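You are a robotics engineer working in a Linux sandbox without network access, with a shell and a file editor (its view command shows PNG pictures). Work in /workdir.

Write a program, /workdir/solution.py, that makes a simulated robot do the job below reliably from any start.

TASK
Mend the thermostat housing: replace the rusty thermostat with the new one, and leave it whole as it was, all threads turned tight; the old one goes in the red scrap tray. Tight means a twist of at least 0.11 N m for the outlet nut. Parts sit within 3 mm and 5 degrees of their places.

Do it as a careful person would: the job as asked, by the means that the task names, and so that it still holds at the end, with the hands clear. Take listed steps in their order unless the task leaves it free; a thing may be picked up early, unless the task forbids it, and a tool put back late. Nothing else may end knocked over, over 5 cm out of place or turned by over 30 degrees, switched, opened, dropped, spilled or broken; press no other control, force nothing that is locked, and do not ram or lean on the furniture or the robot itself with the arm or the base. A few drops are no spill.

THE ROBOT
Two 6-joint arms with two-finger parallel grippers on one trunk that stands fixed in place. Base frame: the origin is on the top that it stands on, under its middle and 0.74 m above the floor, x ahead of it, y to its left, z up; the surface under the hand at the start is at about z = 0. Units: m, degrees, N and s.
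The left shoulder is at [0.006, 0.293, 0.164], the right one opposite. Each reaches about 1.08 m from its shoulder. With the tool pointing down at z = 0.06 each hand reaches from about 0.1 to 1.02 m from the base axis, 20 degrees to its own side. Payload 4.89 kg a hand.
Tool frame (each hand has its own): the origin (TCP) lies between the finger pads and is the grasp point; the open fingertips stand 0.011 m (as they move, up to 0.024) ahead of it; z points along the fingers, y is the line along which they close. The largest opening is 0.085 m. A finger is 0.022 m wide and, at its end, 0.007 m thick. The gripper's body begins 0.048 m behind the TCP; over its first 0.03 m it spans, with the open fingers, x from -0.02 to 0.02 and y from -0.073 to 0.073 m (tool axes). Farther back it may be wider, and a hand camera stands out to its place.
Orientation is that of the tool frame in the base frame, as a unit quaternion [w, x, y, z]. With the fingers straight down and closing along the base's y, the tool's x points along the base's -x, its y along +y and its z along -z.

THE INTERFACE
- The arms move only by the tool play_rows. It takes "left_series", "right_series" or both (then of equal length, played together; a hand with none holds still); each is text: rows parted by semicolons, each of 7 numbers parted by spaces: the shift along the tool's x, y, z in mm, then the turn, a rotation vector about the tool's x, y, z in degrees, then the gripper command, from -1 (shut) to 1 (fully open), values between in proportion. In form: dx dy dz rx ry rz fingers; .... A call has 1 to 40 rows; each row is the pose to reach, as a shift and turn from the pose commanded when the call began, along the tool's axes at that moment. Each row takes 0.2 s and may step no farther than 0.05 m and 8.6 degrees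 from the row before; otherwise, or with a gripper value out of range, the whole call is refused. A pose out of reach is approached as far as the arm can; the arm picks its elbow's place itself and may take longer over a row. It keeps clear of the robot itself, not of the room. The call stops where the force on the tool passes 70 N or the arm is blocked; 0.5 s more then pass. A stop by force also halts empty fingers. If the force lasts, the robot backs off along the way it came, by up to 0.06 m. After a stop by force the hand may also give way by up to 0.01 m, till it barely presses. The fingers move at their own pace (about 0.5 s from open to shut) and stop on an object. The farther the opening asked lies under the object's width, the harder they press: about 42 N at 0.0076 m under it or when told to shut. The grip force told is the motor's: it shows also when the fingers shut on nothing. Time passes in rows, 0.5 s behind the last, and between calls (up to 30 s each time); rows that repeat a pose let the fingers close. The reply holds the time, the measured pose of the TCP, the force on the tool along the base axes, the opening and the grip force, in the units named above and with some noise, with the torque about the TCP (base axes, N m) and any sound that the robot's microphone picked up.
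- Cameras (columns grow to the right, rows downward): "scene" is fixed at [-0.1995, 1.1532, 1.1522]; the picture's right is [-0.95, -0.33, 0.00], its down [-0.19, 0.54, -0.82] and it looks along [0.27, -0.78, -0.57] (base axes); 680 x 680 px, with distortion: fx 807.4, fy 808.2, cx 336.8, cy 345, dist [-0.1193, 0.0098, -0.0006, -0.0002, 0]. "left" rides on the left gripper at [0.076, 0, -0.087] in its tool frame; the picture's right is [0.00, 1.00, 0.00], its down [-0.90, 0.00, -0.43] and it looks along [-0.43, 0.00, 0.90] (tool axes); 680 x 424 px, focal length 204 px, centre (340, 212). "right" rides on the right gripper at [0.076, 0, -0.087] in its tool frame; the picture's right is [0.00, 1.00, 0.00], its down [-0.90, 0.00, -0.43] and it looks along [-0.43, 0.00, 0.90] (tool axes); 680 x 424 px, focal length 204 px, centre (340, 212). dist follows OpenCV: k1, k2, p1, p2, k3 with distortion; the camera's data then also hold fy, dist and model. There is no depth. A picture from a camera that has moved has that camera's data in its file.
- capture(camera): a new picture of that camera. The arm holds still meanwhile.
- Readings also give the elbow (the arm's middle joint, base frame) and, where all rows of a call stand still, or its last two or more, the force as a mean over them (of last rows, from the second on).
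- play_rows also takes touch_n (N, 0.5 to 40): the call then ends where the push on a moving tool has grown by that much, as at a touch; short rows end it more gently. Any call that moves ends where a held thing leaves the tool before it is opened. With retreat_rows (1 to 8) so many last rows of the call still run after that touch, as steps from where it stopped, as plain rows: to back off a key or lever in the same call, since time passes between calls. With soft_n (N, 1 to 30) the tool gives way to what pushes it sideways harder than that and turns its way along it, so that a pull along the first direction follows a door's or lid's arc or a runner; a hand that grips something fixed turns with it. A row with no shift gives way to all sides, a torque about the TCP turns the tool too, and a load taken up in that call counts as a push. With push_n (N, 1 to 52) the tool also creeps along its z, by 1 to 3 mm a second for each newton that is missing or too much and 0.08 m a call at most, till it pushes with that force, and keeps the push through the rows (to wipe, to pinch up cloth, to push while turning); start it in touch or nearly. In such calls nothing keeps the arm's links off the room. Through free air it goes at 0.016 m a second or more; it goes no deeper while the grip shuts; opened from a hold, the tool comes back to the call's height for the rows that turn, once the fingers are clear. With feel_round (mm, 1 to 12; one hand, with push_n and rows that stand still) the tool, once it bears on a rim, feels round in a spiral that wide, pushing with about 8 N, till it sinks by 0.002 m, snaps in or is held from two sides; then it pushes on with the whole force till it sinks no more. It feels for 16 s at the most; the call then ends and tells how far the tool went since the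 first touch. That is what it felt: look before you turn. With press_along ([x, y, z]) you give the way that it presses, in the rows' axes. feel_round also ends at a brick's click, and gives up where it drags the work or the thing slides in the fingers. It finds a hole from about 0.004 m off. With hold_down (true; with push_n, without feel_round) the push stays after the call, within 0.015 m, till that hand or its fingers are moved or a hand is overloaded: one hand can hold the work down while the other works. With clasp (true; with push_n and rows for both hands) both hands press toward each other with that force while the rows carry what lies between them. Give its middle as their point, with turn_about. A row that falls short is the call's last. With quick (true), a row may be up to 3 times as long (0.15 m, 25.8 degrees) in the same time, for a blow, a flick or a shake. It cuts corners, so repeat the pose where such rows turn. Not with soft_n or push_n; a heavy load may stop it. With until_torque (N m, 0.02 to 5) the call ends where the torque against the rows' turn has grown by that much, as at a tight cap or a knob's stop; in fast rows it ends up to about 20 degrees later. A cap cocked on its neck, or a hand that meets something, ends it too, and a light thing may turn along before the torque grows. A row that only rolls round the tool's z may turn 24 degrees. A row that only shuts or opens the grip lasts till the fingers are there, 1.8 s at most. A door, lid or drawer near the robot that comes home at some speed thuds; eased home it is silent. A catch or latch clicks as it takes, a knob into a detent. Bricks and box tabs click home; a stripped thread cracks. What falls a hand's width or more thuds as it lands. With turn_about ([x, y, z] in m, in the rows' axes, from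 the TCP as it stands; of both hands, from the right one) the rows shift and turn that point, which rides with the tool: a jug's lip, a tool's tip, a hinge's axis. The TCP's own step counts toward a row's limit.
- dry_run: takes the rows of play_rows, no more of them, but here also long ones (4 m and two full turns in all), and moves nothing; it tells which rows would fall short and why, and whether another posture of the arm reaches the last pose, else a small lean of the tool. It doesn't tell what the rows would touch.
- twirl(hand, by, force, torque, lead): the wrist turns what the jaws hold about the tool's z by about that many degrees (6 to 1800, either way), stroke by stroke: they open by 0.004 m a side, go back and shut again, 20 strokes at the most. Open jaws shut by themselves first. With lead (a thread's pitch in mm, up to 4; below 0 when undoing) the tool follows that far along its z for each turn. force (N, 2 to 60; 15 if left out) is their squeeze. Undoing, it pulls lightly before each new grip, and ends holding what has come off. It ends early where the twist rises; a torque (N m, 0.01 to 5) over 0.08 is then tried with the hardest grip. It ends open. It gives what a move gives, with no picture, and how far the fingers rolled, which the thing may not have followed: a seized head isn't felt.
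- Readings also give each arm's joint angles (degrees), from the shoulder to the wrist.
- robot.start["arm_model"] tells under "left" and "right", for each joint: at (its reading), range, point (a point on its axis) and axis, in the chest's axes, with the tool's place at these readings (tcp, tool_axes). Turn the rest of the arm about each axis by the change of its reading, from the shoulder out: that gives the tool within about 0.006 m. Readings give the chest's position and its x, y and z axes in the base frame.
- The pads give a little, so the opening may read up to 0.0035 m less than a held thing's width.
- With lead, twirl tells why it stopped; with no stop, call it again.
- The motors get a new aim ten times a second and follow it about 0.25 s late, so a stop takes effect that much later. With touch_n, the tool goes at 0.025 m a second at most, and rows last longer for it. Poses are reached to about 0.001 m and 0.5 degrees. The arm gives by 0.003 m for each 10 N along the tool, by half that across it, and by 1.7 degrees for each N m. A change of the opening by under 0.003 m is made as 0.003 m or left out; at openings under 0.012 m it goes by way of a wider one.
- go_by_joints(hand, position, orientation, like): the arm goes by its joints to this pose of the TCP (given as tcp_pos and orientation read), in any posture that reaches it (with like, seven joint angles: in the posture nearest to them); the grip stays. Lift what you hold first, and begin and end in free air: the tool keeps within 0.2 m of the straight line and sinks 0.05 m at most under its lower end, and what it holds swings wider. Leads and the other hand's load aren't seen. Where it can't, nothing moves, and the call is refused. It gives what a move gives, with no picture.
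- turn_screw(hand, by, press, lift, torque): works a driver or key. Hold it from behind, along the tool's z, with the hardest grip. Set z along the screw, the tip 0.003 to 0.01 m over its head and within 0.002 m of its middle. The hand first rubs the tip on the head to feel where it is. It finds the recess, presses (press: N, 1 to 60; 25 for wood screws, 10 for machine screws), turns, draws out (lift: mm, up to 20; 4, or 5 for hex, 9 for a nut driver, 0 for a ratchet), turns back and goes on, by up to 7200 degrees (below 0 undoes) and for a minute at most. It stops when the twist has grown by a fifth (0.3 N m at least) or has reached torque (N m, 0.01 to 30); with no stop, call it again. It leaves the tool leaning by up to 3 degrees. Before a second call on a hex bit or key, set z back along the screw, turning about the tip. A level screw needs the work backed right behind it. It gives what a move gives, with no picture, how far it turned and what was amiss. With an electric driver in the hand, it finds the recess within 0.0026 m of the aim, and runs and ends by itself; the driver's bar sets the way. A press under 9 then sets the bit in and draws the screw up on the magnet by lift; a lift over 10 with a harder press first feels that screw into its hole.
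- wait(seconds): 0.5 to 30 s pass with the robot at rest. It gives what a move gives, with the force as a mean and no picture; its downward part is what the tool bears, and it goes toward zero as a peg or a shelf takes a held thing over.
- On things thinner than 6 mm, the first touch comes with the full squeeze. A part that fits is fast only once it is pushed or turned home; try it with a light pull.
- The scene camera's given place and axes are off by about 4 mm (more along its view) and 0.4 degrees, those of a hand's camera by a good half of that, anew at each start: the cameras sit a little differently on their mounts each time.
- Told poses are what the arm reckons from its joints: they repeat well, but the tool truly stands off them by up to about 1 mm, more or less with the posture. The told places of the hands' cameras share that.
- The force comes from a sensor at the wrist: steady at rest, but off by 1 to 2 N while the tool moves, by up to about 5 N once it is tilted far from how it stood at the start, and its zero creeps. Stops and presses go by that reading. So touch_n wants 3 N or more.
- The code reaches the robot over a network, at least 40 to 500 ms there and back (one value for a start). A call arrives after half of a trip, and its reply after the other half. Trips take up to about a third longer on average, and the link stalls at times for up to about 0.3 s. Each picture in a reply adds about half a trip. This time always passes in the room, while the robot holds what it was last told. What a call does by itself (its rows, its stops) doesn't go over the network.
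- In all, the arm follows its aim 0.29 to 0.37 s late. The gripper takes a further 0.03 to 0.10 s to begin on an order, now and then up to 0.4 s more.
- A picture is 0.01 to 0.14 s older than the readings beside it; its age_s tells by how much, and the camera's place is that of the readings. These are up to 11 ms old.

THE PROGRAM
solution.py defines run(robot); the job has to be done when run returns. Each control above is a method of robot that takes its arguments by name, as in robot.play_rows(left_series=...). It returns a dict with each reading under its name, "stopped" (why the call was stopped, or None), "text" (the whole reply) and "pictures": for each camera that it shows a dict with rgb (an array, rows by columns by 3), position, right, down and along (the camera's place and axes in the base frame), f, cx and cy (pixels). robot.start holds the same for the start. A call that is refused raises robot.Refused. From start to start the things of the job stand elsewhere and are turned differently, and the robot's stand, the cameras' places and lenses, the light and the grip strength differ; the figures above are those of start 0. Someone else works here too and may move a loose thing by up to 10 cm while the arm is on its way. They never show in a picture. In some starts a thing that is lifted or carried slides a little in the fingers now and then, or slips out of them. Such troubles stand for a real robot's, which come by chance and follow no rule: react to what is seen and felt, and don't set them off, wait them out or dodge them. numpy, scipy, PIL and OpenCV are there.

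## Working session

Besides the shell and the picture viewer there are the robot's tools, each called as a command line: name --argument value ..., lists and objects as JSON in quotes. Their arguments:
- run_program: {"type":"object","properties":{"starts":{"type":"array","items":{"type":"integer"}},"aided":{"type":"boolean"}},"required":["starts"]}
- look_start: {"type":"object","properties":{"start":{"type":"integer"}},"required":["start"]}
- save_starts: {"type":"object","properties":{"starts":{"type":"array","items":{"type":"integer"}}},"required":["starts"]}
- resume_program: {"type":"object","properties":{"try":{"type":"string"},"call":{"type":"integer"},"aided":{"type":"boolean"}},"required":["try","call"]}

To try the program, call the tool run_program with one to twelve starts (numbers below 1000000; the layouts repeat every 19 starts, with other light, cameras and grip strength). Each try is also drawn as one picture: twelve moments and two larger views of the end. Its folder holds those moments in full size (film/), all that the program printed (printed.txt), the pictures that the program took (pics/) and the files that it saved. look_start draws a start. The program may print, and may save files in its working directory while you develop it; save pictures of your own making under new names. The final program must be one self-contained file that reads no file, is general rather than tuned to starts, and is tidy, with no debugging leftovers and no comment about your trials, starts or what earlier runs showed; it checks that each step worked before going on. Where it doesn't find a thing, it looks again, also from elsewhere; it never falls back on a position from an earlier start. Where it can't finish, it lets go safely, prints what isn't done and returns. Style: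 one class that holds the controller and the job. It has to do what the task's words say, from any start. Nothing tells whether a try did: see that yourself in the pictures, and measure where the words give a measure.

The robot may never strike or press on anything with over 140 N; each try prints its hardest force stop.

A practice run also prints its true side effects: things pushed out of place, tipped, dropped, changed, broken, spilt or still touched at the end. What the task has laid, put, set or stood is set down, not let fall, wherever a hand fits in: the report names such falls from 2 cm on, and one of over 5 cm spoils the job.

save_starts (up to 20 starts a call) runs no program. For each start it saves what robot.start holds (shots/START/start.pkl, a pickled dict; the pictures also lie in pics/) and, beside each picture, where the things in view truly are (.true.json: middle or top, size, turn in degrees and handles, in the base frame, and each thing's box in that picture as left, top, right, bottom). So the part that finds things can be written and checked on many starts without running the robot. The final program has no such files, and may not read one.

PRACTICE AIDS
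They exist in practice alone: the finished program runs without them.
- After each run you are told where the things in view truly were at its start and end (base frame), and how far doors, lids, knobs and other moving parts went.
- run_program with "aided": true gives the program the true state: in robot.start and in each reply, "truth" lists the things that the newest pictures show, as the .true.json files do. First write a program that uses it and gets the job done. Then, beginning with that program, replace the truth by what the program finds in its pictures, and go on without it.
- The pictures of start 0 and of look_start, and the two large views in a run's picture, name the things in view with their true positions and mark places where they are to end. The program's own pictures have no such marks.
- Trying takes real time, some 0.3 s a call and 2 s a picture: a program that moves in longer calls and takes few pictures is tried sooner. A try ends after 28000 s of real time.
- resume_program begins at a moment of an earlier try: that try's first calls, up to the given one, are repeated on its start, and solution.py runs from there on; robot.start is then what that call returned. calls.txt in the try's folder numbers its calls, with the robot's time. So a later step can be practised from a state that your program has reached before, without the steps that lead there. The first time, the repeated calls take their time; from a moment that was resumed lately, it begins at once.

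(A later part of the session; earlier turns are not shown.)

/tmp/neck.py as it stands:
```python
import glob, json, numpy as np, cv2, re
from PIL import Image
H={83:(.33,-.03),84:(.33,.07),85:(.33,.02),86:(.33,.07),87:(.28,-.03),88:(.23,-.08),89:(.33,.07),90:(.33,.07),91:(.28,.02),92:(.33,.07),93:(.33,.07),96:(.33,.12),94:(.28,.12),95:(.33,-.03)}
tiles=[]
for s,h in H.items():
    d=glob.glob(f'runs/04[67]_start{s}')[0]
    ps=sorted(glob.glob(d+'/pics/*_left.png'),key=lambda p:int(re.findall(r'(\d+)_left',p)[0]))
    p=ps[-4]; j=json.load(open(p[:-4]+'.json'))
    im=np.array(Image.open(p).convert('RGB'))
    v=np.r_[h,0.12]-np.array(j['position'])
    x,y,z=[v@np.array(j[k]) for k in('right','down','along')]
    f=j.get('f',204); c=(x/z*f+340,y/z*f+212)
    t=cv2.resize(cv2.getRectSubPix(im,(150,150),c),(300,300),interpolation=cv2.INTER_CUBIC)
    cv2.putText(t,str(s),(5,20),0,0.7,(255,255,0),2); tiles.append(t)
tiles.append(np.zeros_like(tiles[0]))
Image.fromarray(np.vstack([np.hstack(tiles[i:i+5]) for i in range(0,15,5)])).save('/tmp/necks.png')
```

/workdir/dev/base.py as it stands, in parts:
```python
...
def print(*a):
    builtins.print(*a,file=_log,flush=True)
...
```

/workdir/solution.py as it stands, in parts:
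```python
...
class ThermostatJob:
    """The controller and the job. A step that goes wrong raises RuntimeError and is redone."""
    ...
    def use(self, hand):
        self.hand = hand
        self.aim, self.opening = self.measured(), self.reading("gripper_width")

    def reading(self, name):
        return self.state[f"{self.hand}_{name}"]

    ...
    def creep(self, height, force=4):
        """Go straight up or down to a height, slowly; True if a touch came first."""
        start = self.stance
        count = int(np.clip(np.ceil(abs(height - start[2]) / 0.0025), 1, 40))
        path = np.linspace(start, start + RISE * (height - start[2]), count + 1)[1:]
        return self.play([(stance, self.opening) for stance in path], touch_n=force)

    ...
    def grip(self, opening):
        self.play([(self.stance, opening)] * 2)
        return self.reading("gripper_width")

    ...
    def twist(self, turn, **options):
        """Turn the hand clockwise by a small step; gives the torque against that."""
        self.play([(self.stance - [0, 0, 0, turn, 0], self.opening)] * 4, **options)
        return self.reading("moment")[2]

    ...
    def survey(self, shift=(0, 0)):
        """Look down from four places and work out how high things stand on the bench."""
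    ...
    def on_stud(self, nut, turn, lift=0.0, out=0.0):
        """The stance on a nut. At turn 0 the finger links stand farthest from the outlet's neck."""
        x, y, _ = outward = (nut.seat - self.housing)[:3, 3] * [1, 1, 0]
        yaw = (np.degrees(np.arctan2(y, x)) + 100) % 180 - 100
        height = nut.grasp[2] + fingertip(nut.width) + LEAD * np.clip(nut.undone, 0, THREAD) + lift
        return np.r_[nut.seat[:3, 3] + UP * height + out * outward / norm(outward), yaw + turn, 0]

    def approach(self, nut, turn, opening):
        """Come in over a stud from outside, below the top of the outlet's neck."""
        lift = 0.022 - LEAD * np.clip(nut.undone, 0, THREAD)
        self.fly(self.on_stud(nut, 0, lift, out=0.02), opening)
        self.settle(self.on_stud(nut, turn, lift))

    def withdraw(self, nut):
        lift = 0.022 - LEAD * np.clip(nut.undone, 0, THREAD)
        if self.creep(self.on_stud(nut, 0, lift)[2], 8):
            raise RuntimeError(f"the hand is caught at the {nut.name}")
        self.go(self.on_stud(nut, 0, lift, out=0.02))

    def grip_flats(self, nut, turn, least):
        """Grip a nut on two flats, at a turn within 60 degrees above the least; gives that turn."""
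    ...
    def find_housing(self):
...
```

View /tmp/necks.png

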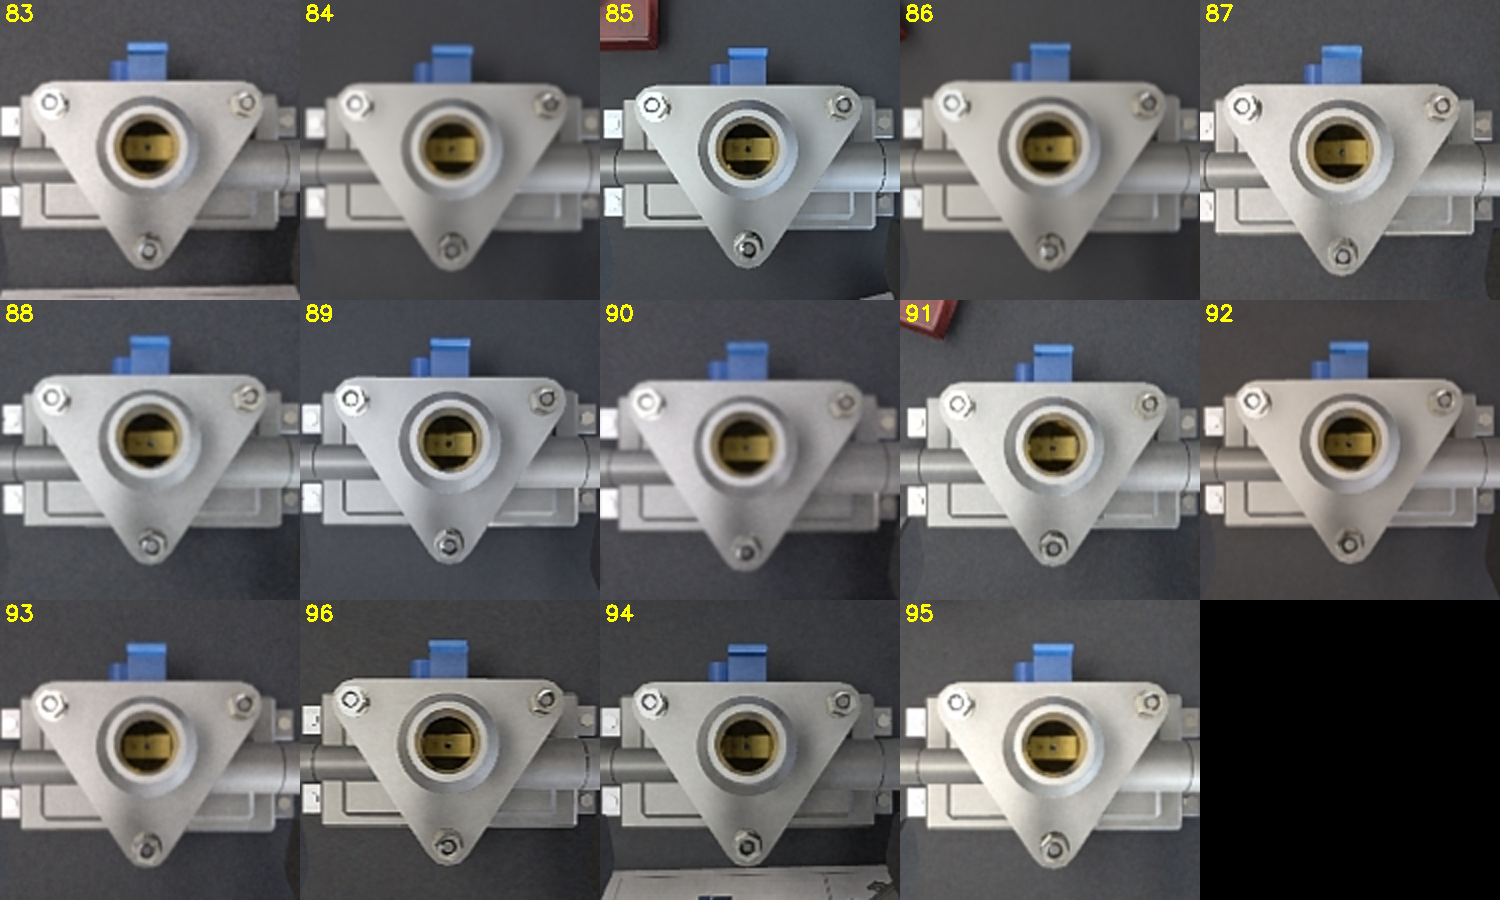

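View /workdir/runs/047_start90/film.png

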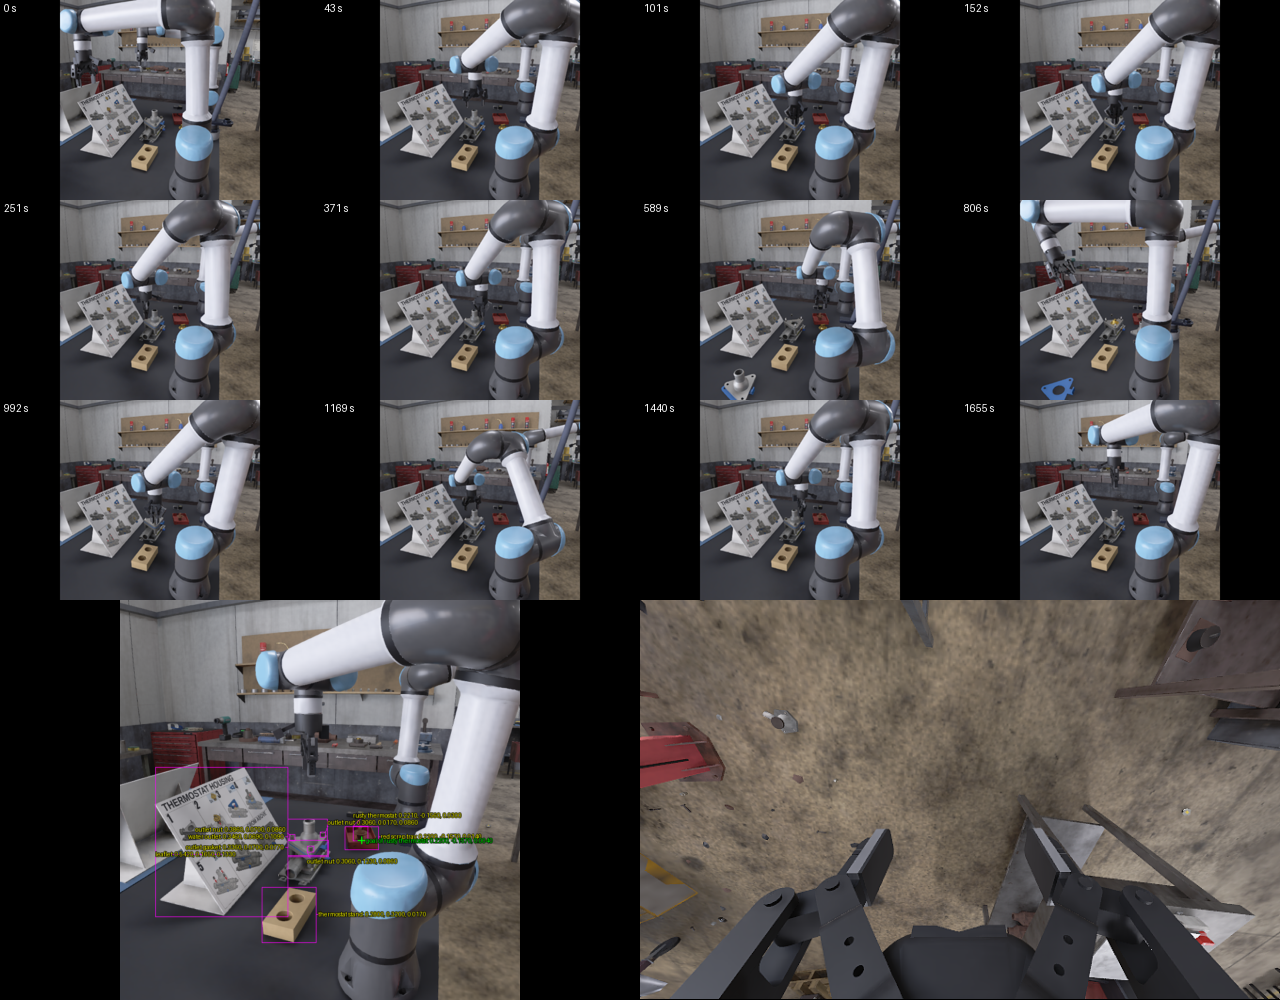

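```bash
cd /workdir && tail -3 runs/047_start90/calls.txt | cut -c1-200; cp dev/main_v10.py solution.py && cat >> solution.py <<'E'


def run(robot):
    job = ThermostatJob(robot)
    job.use("left")
    job.survey()
    job.find_housing()
    for nut in job.nuts:
        job.approach(nut, 0, nut.opening)
        job.creep(job.on_stud(nut, 0)[2], 5)
        zero = job.twist(0)
        fz = job.reading("ft_force")[2]
        turn = job.grip_flats(nut, 20, -10)
        log = []
        for _ in range(10):
            t = job.twist(2) - zero
            log.append(f"{t:.2f}/{1000*job.reading('gripper_width'):.1f}/{job.reading('ft_force')[2]-fz:.0f}")
            if t > 0.24 or job.reading("gripper_width") > 0.0140:
                break
        print(nut.name, round(turn), "twist/width/fz:", *log)
        job.grip(nut.opening)
        job.withdraw(nut)
E
grep -c . runs/047_start90/calls.txt
```

```text
877 1652.1 s wait
878 1653.1 s play_rows
879 1655.0 s play_rows
879
```

resume_program --try "047_start90" --call 879

```text
start 90: the program ran to its end; ended at 1794 s after 91 calls; force stops 0; side effects: none; picture: runs/048_start90/film.png
truly, at the start (base frame, m): new thermostat middle [0.169, 0.004, 0.026], turned 36.0 degrees; outlet gasket middle [0.335, 0.07, 0.077], turned -90.0 degrees; water outlet middle [0.346, 0.07, 0.109], turned -90.0 degrees; outlet nut middle [0.386, 0.07, 0.086], turned -90.0 degrees; outlet nut middle [0.306, 0.123, 0.086], turned -90.0 degrees; outlet nut middle [0.306, 0.017, 0.086], turned -90.0 degrees; red scrap tray top [0.22, -0.157, 0.004], turned -70.0 degrees; leaflet middle [0.542, 0.165, 0.133], turned -86.0 degrees; leaflet middle [0.876, 0.15, 0.133], turned 90.0 degrees; thermostat stand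 middle [0.28, 0.32, 0.017], turned -90.0 degrees
truly, at the end (base frame, m): outlet gasket middle [0.336, 0.07, 0.077], turned -90.0 degrees; water outlet middle [0.346, 0.069, 0.109], turned -90.0 degrees; outlet nut middle [0.386, 0.07, 0.086], turned -56.0 degrees; outlet nut middle [0.306, 0.123, 0.086], turned -61.0 degrees; outlet nut middle [0.306, 0.017, 0.086], turned 11.0 degrees; rusty thermostat middle [0.221, -0.156, 0.03], turned -90.0 degrees; red scrap tray top [0.22, -0.157, 0.004], turned -70.0 degrees; red scrap tray middle [0.22, -0.157, 0.014], turned -70.0 degrees; leaflet middle [0.542, 0.165, 0.133], turned -86.0 degrees; thermostat stand middle [0.28, 0.32, 0.017], turned -90.0 degrees; air flow sensor middle [0.29, -0.39, 0.013], turned 1.0 degrees
left nut 35 twist/width/fz: 0.12/13.1/0 0.22/13.6/0 0.18/13.6/0 0.17/14.0/0 0.16/14.0/0 0.15/14.0/0 0.11/14.5/0
far nut 35 twist/width/fz: 0.09/13.1/-1 0.20/13.1/-1 0.20/13.6/-1 0.16/13.6/-1 0.11/14.0/-1 0.14/14.0/-1 0.12/14.5/-0
right nut 35 twist/width/fz: 0.11/13.1/1 0.16/13.6/0 0.17/13.6/0 0.14/14.0/1 0.12/14.0/1 0.13/14.0/1 0.10/14.5/0
```

```bash
cd /workdir && cp dev/main_v10.py solution.py && cmp solution.py runs/047_start96/solution.py && echo identical; python -c "print([n%19 for n in (97,98,99,100,101,4321,27183,161803,314159,577215,693147,866025)])"
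```

```text
identical
[2, 3, 4, 5, 6, 8, 13, 18, 13, 14, 8, 5]
```

run_program --starts '[97,98,99,100,101,4321,27183,161803,314159,577215,693147,866025]'

```text
start 97: the program ran to its end; ended at 1697 s after 792 calls; force stops 0; side effects: none; picture: runs/049_start97/film.png
truly, at the start (base frame, m): new thermostat middle [0.405, 0.146, 0.026], turned 59.0 degrees; outlet gasket middle [0.285, 0.12, 0.077], turned -90.0 degrees; water outlet middle [0.296, 0.12, 0.109], turned -90.0 degrees; outlet nut middle [0.336, 0.12, 0.086], turned -90.0 degrees; outlet nut middle [0.256, 0.173, 0.086], turned -90.0 degrees; outlet nut middle [0.256, 0.067, 0.086], turned -90.0 degrees; rusty thermostat middle [0.28, 0.12, 0.063], turned -90.0 degrees; red scrap tray top [0.372, -0.151, 0.004], turned -127.0 degrees; leaflet middle [0.577, 0.143, 0.133], turned -90.0 degrees; red scrap tray middle [0.372, -0.151, 0.014], turned -127.0 degrees
truly, at the end (base frame, m): new thermostat middle [0.28, 0.12, 0.063], turned -90.0 degrees; outlet gasket middle [0.286, 0.119, 0.077], turned -90.0 degrees; water outlet middle [0.296, 0.119, 0.109], turned -90.0 degrees; outlet nut middle [0.336, 0.12, 0.086], turned -73.0 degrees; outlet nut middle [0.256, 0.173, 0.086], turned -77.0 degrees; outlet nut middle [0.256, 0.067, 0.086], turned 50.0 degrees; rusty thermostat middle [0.372, -0.151, 0.03], turned -90.0 degrees; red scrap tray top [0.372, -0.151, 0.004], turned -127.0 degrees; leaflet middle [0.577, 0.143, 0.133], turned -90.0 degrees; thermostat stand middle [0.23, 0.37, 0.017], turned -90.0 degrees; red scrap tray middle [0.372, -0.151, 0.014], turned -127.0 degrees
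The left nut is tight at 0.24 N m.
The far nut is tight at 0.22 N m.
The right nut is tight at 0.22 N m.
The job is done.

start 98: the program ran to its end; ended at 1612 s after 766 calls; force stops 0; side effects: none; picture: runs/049_start98/film.png
truly, at the start (base frame, m): new thermostat middle [0.164, -0.017, 0.026], turned -48.0 degrees; outlet gasket middle [0.285, -0.03, 0.077], turned -90.0 degrees; water outlet middle [0.296, -0.03, 0.109], turned -90.0 degrees; outlet nut middle [0.336, -0.03, 0.086], turned -90.0 degrees; outlet nut middle [0.256, 0.023, 0.086], turned -90.0 degrees; outlet nut middle [0.256, -0.083, 0.086], turned -90.0 degrees; rusty thermostat middle [0.28, -0.03, 0.063], turned -90.0 degrees; red scrap tray top [0.234, -0.282, 0.004], turned -82.0 degrees; leaflet middle [0.487, -0.096, 0.133], turned -90.0 degrees; leaflet middle [0.826, 0.05, 0.133], turned 90.0 degrees
truly, at the end (base frame, m): new thermostat middle [0.279, -0.029, 0.063], turned -89.0 degrees; outlet gasket middle [0.286, -0.031, 0.076], turned -90.0 degrees; water outlet middle [0.297, -0.031, 0.109], turned -90.0 degrees; outlet nut middle [0.336, -0.03, 0.086], turned -74.0 degrees; outlet nut middle [0.256, 0.023, 0.086], turned -79.0 degrees; outlet nut middle [0.256, -0.083, 0.086], turned -6.0 degrees; rusty thermostat middle [0.234, -0.282, 0.03], turned -90.0 degrees; red scrap tray top [0.234, -0.282, 0.004], turned -82.0 degrees; leaflet middle [0.487, -0.096, 0.133], turned -90.0 degrees; thermostat stand middle [0.23, 0.22, 0.017], turned -90.0 degrees; red scrap tray middle [0.234, -0.282, 0.014], turned -82.0 degrees
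The left nut is tight at 0.25 N m.
The far nut is tight at 0.28 N m.
The right nut is tight at 0.25 N m.
The job is done.

start 99: the program ran to its end; ended at 1857 s after 862 calls; force stops 0; side effects: none; picture: runs/049_start99/film.png
truly, at the start (base frame, m): new thermostat middle [0.272, 0.281, 0.026], turned 27.0 degrees; outlet gasket middle [0.235, 0.07, 0.077], turned -90.0 degrees; water outlet middle [0.246, 0.07, 0.109], turned -90.0 degrees; outlet nut middle [0.286, 0.07, 0.086], turned -90.0 degrees; outlet nut middle [0.206, 0.123, 0.086], turned -90.0 degrees; outlet nut middle [0.206, 0.017, 0.086], turned -90.0 degrees; red scrap tray top [0.198, -0.184, 0.004], turned -101.0 degrees; label feeder middle [0.979, -0.23, 0.038], turned 90.0 degrees; order label middle [1.005, -0.23, 0.075], turned 90.0 degrees; leaflet middle [0.459, 0.148, 0.133], turned -82.0 degrees
truly, at the end (base frame, m): outlet gasket middle [0.235, 0.069, 0.077], turned -90.0 degrees; water outlet middle [0.246, 0.069, 0.109], turned -90.0 degrees; outlet nut middle [0.286, 0.07, 0.086], turned -13.0 degrees; outlet nut middle [0.206, 0.123, 0.086], turned -76.0 degrees; outlet nut middle [0.206, 0.017, 0.086], turned 52.0 degrees; rusty thermostat middle [0.198, -0.184, 0.03], turned -90.0 degrees; red scrap tray top [0.198, -0.184, 0.004], turned -101.0 degrees; leaflet middle [0.459, 0.148, 0.133], turned -82.0 degrees; thermostat stand middle [0.18, 0.32, 0.017], turned -90.0 degrees; red scrap tray middle [0.198, -0.184, 0.014], turned -101.0 degrees
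Trouble: the left nut slipped out of the fingers
The left nut is tight at 0.24 N m.
The far nut is tight at 0.26 N m.
The right nut is tight at 0.24 N m.
The job is done.

start 100: the program ran to its end; ended at 1571 s after 758 calls; force stops 0; side effects: none; picture: runs/049_start100/film.png
truly, at the start (base frame, m): new thermostat middle [0.199, 0.055, 0.026], turned -74.0 degrees; outlet gasket middle [0.335, 0.07, 0.077], turned -90.0 degrees; water outlet middle [0.346, 0.07, 0.109], turned -90.0 degrees; outlet nut middle [0.386, 0.07, 0.086], turned -90.0 degrees; outlet nut middle [0.306, 0.123, 0.086], turned -90.0 degrees; outlet nut middle [0.306, 0.017, 0.086], turned -90.0 degrees; red scrap tray top [0.381, -0.221, 0.004], turned -76.0 degrees; leaflet middle [0.558, 0.128, 0.133], turned -103.0 degrees; red scrap tray middle [0.381, -0.221, 0.014], turned -76.0 degrees
truly, at the end (base frame, m): outlet gasket middle [0.336, 0.069, 0.076], turned -90.0 degrees; water outlet middle [0.346, 0.069, 0.109], turned -90.0 degrees; outlet nut middle [0.386, 0.07, 0.086], turned -16.0 degrees; outlet nut middle [0.306, 0.123, 0.086], turned -140.0 degrees; outlet nut middle [0.306, 0.017, 0.086], turned -7.0 degrees; rusty thermostat middle [0.38, -0.221, 0.03], turned -90.0 degrees; red scrap tray top [0.381, -0.221, 0.004], turned -76.0 degrees; leaflet middle [0.558, 0.128, 0.133], turned -103.0 degrees; thermostat stand middle [0.28, 0.32, 0.017], turned -90.0 degrees; red scrap tray middle [0.381, -0.221, 0.014], turned -76.0 degrees
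The left nut is tight at 0.25 N m.
The far nut is tight at 0.33 N m.
The right nut is tight at 0.26 N m.
The job is done.

start 101: the program ran to its end; ended at 1580 s after 789 calls; force stops 0; side effects: none; picture: runs/049_start101/film.png
truly, at the start (base frame, m): new thermostat middle [0.086, 0.156, 0.026], turned -41.0 degrees; outlet gasket middle [0.285, 0.12, 0.077], turned -90.0 degrees; water outlet middle [0.296, 0.12, 0.109], turned -90.0 degrees; outlet nut middle [0.336, 0.12, 0.086], turned -90.0 degrees; outlet nut middle [0.256, 0.173, 0.086], turned -90.0 degrees; outlet nut middle [0.256, 0.067, 0.086], turned -90.0 degrees; rusty thermostat middle [0.28, 0.12, 0.063], turned -90.0 degrees; red scrap tray top [0.29, -0.105, 0.004], turned -109.0 degrees; leaflet middle [0.524, 0.202, 0.133], turned -75.0 degrees
truly, at the end (base frame, m): new thermostat middle [0.28, 0.12, 0.063], turned -90.0 degrees; outlet gasket middle [0.285, 0.12, 0.076], turned -90.0 degrees; water outlet middle [0.296, 0.12, 0.109], turned -90.0 degrees; outlet nut middle [0.336, 0.12, 0.086], turned -16.0 degrees; outlet nut middle [0.256, 0.173, 0.086], turned -81.0 degrees; outlet nut middle [0.256, 0.067, 0.086], turned -6.0 degrees; rusty thermostat middle [0.29, -0.105, 0.03], turned -90.0 degrees; red scrap tray top [0.29, -0.105, 0.004], turned -109.0 degrees; leaflet middle [0.524, 0.202, 0.133], turned -75.0 degrees; red scrap tray middle [0.29, -0.105, 0.014], turned -109.0 degrees; thermostat stand middle [0.23, 0.37, 0.017], turned -90.0 degrees
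The left nut is tight at 0.36 N m.
The far nut is tight at 0.25 N m.
The right nut is tight at 0.24 N m.
The job is done.

start 4321: the program ran to its end; ended at 1509 s after 766 calls; force stops 0; side effects: none; picture: runs/049_start4321/film.png
truly, at the start (base frame, m): new thermostat middle [0.223, 0.143, 0.026], turned 82.0 degrees; outlet gasket middle [0.335, 0.07, 0.077], turned -90.0 degrees; water outlet middle [0.346, 0.07, 0.109], turned -90.0 degrees; outlet nut middle [0.386, 0.07, 0.086], turned -90.0 degrees; outlet nut middle [0.306, 0.123, 0.086], turned -90.0 degrees; outlet nut middle [0.306, 0.017, 0.086], turned -90.0 degrees; red scrap tray top [0.32, -0.21, 0.004], turned -118.0 degrees; leaflet middle [0.558, 0.04, 0.133], turned -96.0 degrees; thermostat stand middle [0.28, 0.32, 0.017], turned -90.0 degrees; red scrap tray middle [0.32, -0.21, 0.014], turned -118.0 degrees
truly, at the end (base frame, m): outlet gasket middle [0.335, 0.07, 0.076], turned -90.0 degrees; water outlet middle [0.346, 0.07, 0.109], turned -90.0 degrees; outlet nut middle [0.386, 0.07, 0.086], turned -15.0 degrees; outlet nut middle [0.306, 0.123, 0.086], turned -79.0 degrees; outlet nut middle [0.306, 0.017, 0.086], turned -11.0 degrees; rusty thermostat middle [0.319, -0.21, 0.03], turned -90.0 degrees; red scrap tray top [0.32, -0.21, 0.004], turned -118.0 degrees; leaflet middle [0.558, 0.04, 0.133], turned -96.0 degrees; thermostat stand middle [0.28, 0.32, 0.017], turned -90.0 degrees; red scrap tray middle [0.32, -0.21, 0.014], turned -118.0 degrees
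The left nut is tight at 0.24 N m.
The far nut is tight at 0.27 N m.
The right nut is tight at 0.26 N m.
The job is done.

start 27183: the program ran to its end; ended at 1691 s after 810 calls; force stops 0; side effects: none; picture: runs/049_start27183/film.png
truly, at the start (base frame, m): outlet gasket middle [0.335, 0.07, 0.077], turned -90.0 degrees; water outlet middle [0.346, 0.07, 0.109], turned -90.0 degrees; outlet nut middle [0.386, 0.07, 0.086], turned -90.0 degrees; outlet nut middle [0.306, 0.123, 0.086], turned -90.0 degrees; outlet nut middle [0.306, 0.017, 0.086], turned -90.0 degrees; red scrap tray top [0.352, -0.203, 0.004], turned -71.0 degrees; leaflet middle [0.575, -0.058, 0.133], turned -95.0 degrees; red scrap tray middle [0.352, -0.203, 0.014], turned -71.0 degrees
truly, at the end (base frame, m): outlet gasket middle [0.335, 0.07, 0.077], turned -90.0 degrees; water outlet middle [0.346, 0.07, 0.109], turned -90.0 degrees; outlet nut middle [0.386, 0.07, 0.086], turned -13.0 degrees; outlet nut middle [0.306, 0.123, 0.086], turned -74.0 degrees; outlet nut middle [0.306, 0.017, 0.086], turned -4.0 degrees; rusty thermostat middle [0.352, -0.203, 0.03], turned -90.0 degrees; red scrap tray top [0.352, -0.203, 0.004], turned -71.0 degrees; leaflet middle [0.575, -0.058, 0.133], turned -95.0 degrees; thermostat stand middle [0.28, 0.32, 0.017], turned -90.0 degrees; red scrap tray middle [0.352, -0.203, 0.014], turned -71.0 degrees
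The left nut is tight at 0.21 N m.
The far nut is tight at 0.21 N m.
The right nut is tight at 0.20 N m.
The job is done.

start 161803: the program ran to its end; ended at 1785 s after 890 calls; force stops 0; side effects: none; picture: runs/049_start161803/film.png
truly, at the start (base frame, m): new thermostat middle [0.145, 0.145, 0.026], turned -100.0 degrees; outlet gasket middle [0.285, 0.12, 0.077], turned -90.0 degrees; water outlet middle [0.296, 0.12, 0.109], turned -90.0 degrees; outlet nut middle [0.336, 0.12, 0.086], turned -90.0 degrees; outlet nut middle [0.256, 0.173, 0.086], turned -90.0 degrees; outlet nut middle [0.256, 0.067, 0.086], turned -90.0 degrees; rusty thermostat middle [0.28, 0.12, 0.063], turned -90.0 degrees; red scrap tray top [0.154, -0.126, 0.004], turned -80.0 degrees; leaflet middle [0.466, 0.229, 0.133], turned -89.0 degrees; red scrap tray middle [0.154, -0.126, 0.014], turned -80.0 degrees
truly, at the end (base frame, m): new thermostat middle [0.28, 0.12, 0.063], turned -90.0 degrees; outlet gasket middle [0.285, 0.12, 0.077], turned -90.0 degrees; water outlet middle [0.296, 0.12, 0.109], turned -90.0 degrees; outlet nut middle [0.336, 0.12, 0.086], turned -14.0 degrees; outlet nut middle [0.256, 0.173, 0.086], turned -75.0 degrees; outlet nut middle [0.256, 0.067, 0.086], turned -63.0 degrees; rusty thermostat middle [0.154, -0.126, 0.03], turned -90.0 degrees; red scrap tray top [0.154, -0.126, 0.004], turned -80.0 degrees; leaflet middle [0.466, 0.229, 0.133], turned -89.0 degrees; thermostat stand middle [0.23, 0.37, 0.017], turned -90.0 degrees; red scrap tray middle [0.154, -0.126, 0.014], turned -80.0 degrees
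The left nut is tight at 0.27 N m.
The far nut is tight at 0.24 N m.
The right nut is tight at 0.21 N m.
The job is done.

start 314159: the program ran to its end; ended at 1526 s after 776 calls; force stops 0; side effects: none; picture: runs/049_start314159/film.png
truly, at the start (base frame, m): new thermostat middle [0.139, 0.221, 0.026], turned 166.0 degrees; outlet gasket middle [0.335, 0.07, 0.077], turned -90.0 degrees; water outlet middle [0.346, 0.07, 0.109], turned -90.0 degrees; outlet nut middle [0.386, 0.07, 0.086], turned -90.0 degrees; outlet nut middle [0.306, 0.123, 0.086], turned -90.0 degrees; outlet nut middle [0.306, 0.017, 0.086], turned -90.0 degrees; red scrap tray top [0.352, -0.203, 0.004], turned -71.0 degrees; leaflet middle [0.575, -0.058, 0.133], turned -95.0 degrees; red scrap tray middle [0.352, -0.203, 0.014], turned -71.0 degrees; thermostat stand middle [0.28, 0.32, 0.017], turned -90.0 degrees
truly, at the end (base frame, m): outlet gasket middle [0.336, 0.069, 0.076], turned -90.0 degrees; water outlet middle [0.346, 0.069, 0.109], turned -90.0 degrees; outlet nut middle [0.386, 0.07, 0.086], turned -11.0 degrees; outlet nut middle [0.306, 0.123, 0.086], turned -17.0 degrees; outlet nut middle [0.306, 0.017, 0.086], turned -12.0 degrees; rusty thermostat middle [0.352, -0.203, 0.03], turned -90.0 degrees; red scrap tray top [0.352, -0.203, 0.004], turned -71.0 degrees; leaflet middle [0.575, -0.058, 0.133], turned -95.0 degrees; thermostat stand middle [0.28, 0.32, 0.017], turned -90.0 degrees; red scrap tray middle [0.352, -0.203, 0.014], turned -71.0 degrees
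The left nut is tight at 0.28 N m.
The far nut is tight at 0.24 N m.
The right nut is tight at 0.25 N m.
The job is done.

start 577215: the program ran to its end; ended at 1565 s after 777 calls; force stops 0; side effects: none; picture: runs/049_start577215/film.png
truly, at the start (base frame, m): new thermostat middle [0.169, 0.004, 0.026], turned 36.0 degrees; outlet gasket middle [0.335, 0.07, 0.077], turned -90.0 degrees; water outlet middle [0.346, 0.07, 0.109], turned -90.0 degrees; outlet nut middle [0.386, 0.07, 0.086], turned -90.0 degrees; outlet nut middle [0.306, 0.123, 0.086], turned -90.0 degrees; red scrap tray top [0.22, -0.157, 0.004], turned -70.0 degrees; leaflet middle [0.542, 0.165, 0.133], turned -86.0 degrees; air flow sensor middle [0.29, -0.39, 0.013], turned 1.0 degrees; red scrap tray middle [0.22, -0.157, 0.014], turned -70.0 degrees
truly, at the end (base frame, m): outlet gasket middle [0.335, 0.069, 0.076], turned -90.0 degrees; water outlet middle [0.346, 0.069, 0.109], turned -90.0 degrees; outlet nut middle [0.386, 0.07, 0.086], turned -16.0 degrees; outlet nut middle [0.306, 0.123, 0.086], turned -77.0 degrees; outlet nut middle [0.306, 0.017, 0.086], turned -12.0 degrees; rusty thermostat middle [0.219, -0.156, 0.03], turned -90.0 degrees; red scrap tray top [0.22, -0.157, 0.004], turned -70.0 degrees; leaflet middle [0.542, 0.165, 0.133], turned -86.0 degrees; thermostat stand middle [0.28, 0.32, 0.017], turned -90.0 degrees; red scrap tray middle [0.22, -0.157, 0.014], turned -70.0 degrees
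The left nut is tight at 0.26 N m.
The far nut is tight at 0.26 N m.
The right nut is tight at 0.24 N m.
The job is done.

start 693147: the program ran to its end; ended at 1625 s after 772 calls; force stops 0; side effects: none; picture: runs/049_start693147/film.png
truly, at the start (base frame, m): new thermostat middle [0.223, 0.143, 0.026], turned 82.0 degrees; outlet gasket middle [0.335, 0.07, 0.077], turned -90.0 degrees; water outlet middle [0.346, 0.07, 0.109], turned -90.0 degrees; outlet nut middle [0.386, 0.07, 0.086], turned -90.0 degrees; outlet nut middle [0.306, 0.123, 0.086], turned -90.0 degrees; outlet nut middle [0.306, 0.017, 0.086], turned -90.0 degrees; red scrap tray top [0.32, -0.21, 0.004], turned -118.0 degrees; leaflet middle [0.558, 0.04, 0.133], turned -96.0 degrees; red scrap tray middle [0.32, -0.21, 0.014], turned -118.0 degrees
truly, at the end (base frame, m): outlet gasket middle [0.335, 0.07, 0.077], turned -90.0 degrees; water outlet middle [0.346, 0.07, 0.109], turned -90.0 degrees; outlet nut middle [0.386, 0.07, 0.086], turned -14.0 degrees; outlet nut middle [0.306, 0.123, 0.086], turned -77.0 degrees; outlet nut middle [0.306, 0.017, 0.086], turned -9.0 degrees; rusty thermostat middle [0.32, -0.21, 0.03], turned -90.0 degrees; red scrap tray top [0.32, -0.21, 0.004], turned -118.0 degrees; leaflet middle [0.558, 0.04, 0.133], turned -96.0 degrees; thermostat stand middle [0.28, 0.32, 0.017], turned -90.0 degrees; red scrap tray middle [0.32, -0.21, 0.014], turned -118.0 degrees
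The left nut is tight at 0.28 N m.
The far nut is tight at 0.25 N m.
The right nut is tight at 0.25 N m.
The job is done.

start 866025: the program ran to its end; ended at 1626 s after 764 calls; force stops 0; side effects: none; picture: runs/049_start866025/film.png
truly, at the start (base frame, m): new thermostat middle [0.199, 0.055, 0.026], turned -74.0 degrees; outlet gasket middle [0.335, 0.07, 0.077], turned -90.0 degrees; water outlet middle [0.346, 0.07, 0.109], turned -90.0 degrees; outlet nut middle [0.386, 0.07, 0.086], turned -90.0 degrees; outlet nut middle [0.306, 0.123, 0.086], turned -90.0 degrees; outlet nut middle [0.306, 0.017, 0.086], turned -90.0 degrees; red scrap tray top [0.381, -0.221, 0.004], turned -76.0 degrees; leaflet middle [0.558, 0.128, 0.133], turned -103.0 degrees; red scrap tray middle [0.381, -0.221, 0.014], turned -76.0 degrees; leaflet middle [0.876, 0.15, 0.133], turned 90.0 degrees; thermostat stand middle [0.28, 0.32, 0.017], turned -90.0 degrees
truly, at the end (base frame, m): outlet gasket middle [0.336, 0.071, 0.077], turned -90.0 degrees; water outlet middle [0.346, 0.071, 0.109], turned -90.0 degrees; outlet nut middle [0.386, 0.07, 0.086], turned -73.0 degrees; outlet nut middle [0.306, 0.123, 0.086], turned -78.0 degrees; outlet nut middle [0.306, 0.017, 0.086], turned -12.0 degrees; rusty thermostat middle [0.381, -0.22, 0.03], turned -90.0 degrees; red scrap tray top [0.381, -0.221, 0.004], turned -76.0 degrees; leaflet middle [0.558, 0.128, 0.133], turned -103.0 degrees; thermostat stand middle [0.28, 0.32, 0.017], turned -90.0 degrees; red scrap tray middle [0.381, -0.221, 0.014], turned -76.0 degrees
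The left nut is tight at 0.25 N m.
The far nut is tight at 0.27 N m.
The right nut is tight at 0.27 N m.
The job is done.
```

```bash
cd /workdir && python - <<'E'
s=open('/tmp/neck.py').read()
import re
s=re.sub(r'H=\{.*\}','H={97:(.28,.12),98:(.28,-.03),99:(.23,.07),100:(.33,.07),101:(.28,.12),4321:(.33,.07),27183:(.33,.07),161803:(.28,.12),314159:(.33,.07),577215:(.33,.07),693147:(.33,.07),866025:(.33,.07)}',s)
s=s.replace('04[67]','049').replace('tiles[i:i+5]','tiles[i:i+4]').replace('range(0,15,5)','range(0,12,4)').replace('necks.png','necks2.png')
exec(s)
E
cmp solution.py runs/049_start99/solution.py && echo "solution.py is the tested file"; grep -nE "open\(|truth|imwrite|\.save|pickle|start [0-9]|TODO|debug" solution.py; grep -c "^class " solution.py; awk 'length>100' solution.py | wc -l; cat runs/04[679]_*/printed.txt | grep -o "0\.[0-9]* N m" | sort | sed -n '1p;$p'; grep -H Trouble runs/04[679]_*/printed.txt
```

```text
solution.py is the tested file
1
0
0.19 N m
0.36 N m
runs/047_start90/printed.txt:Trouble: the gasket has come off the outlet
runs/049_start99/printed.txt:Trouble: the left nut slipped out of the fingers
```

View /tmp/necks2.png

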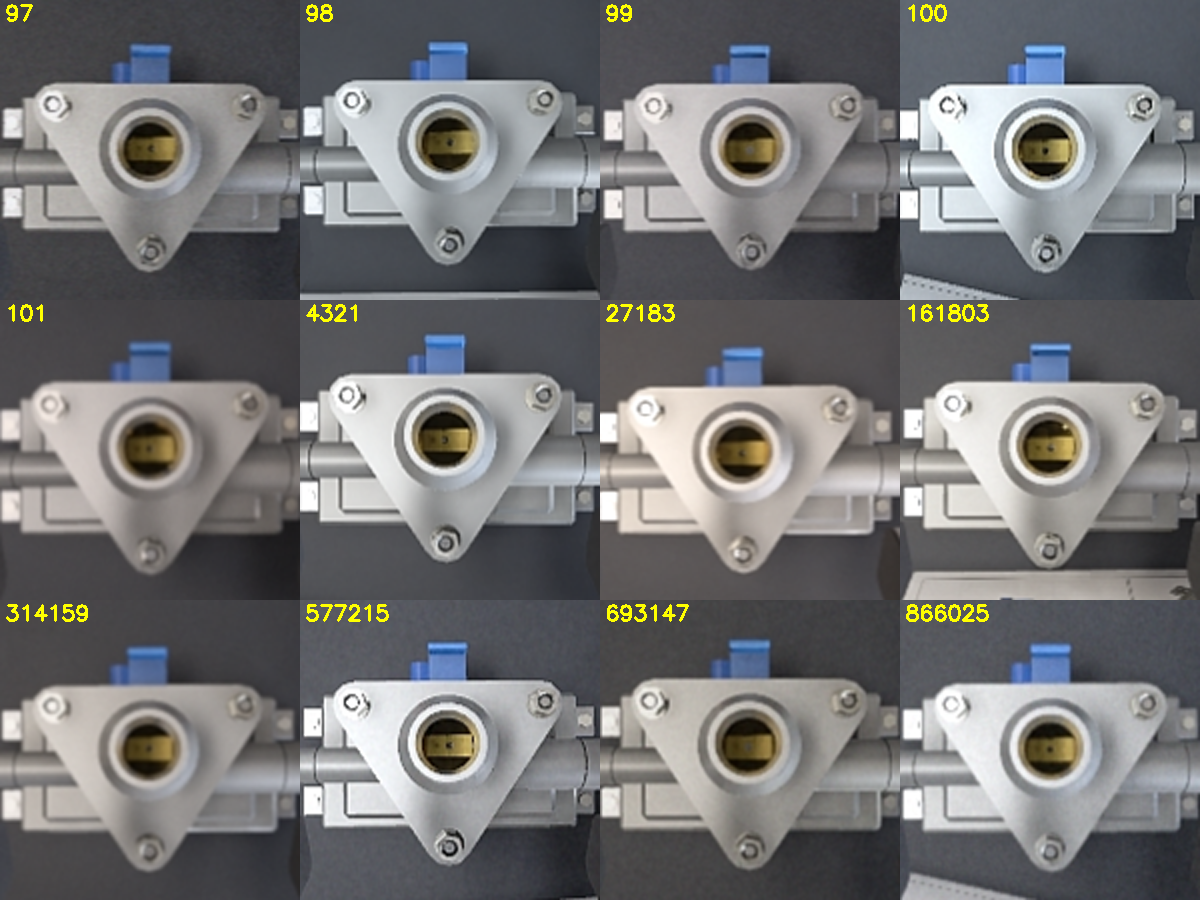

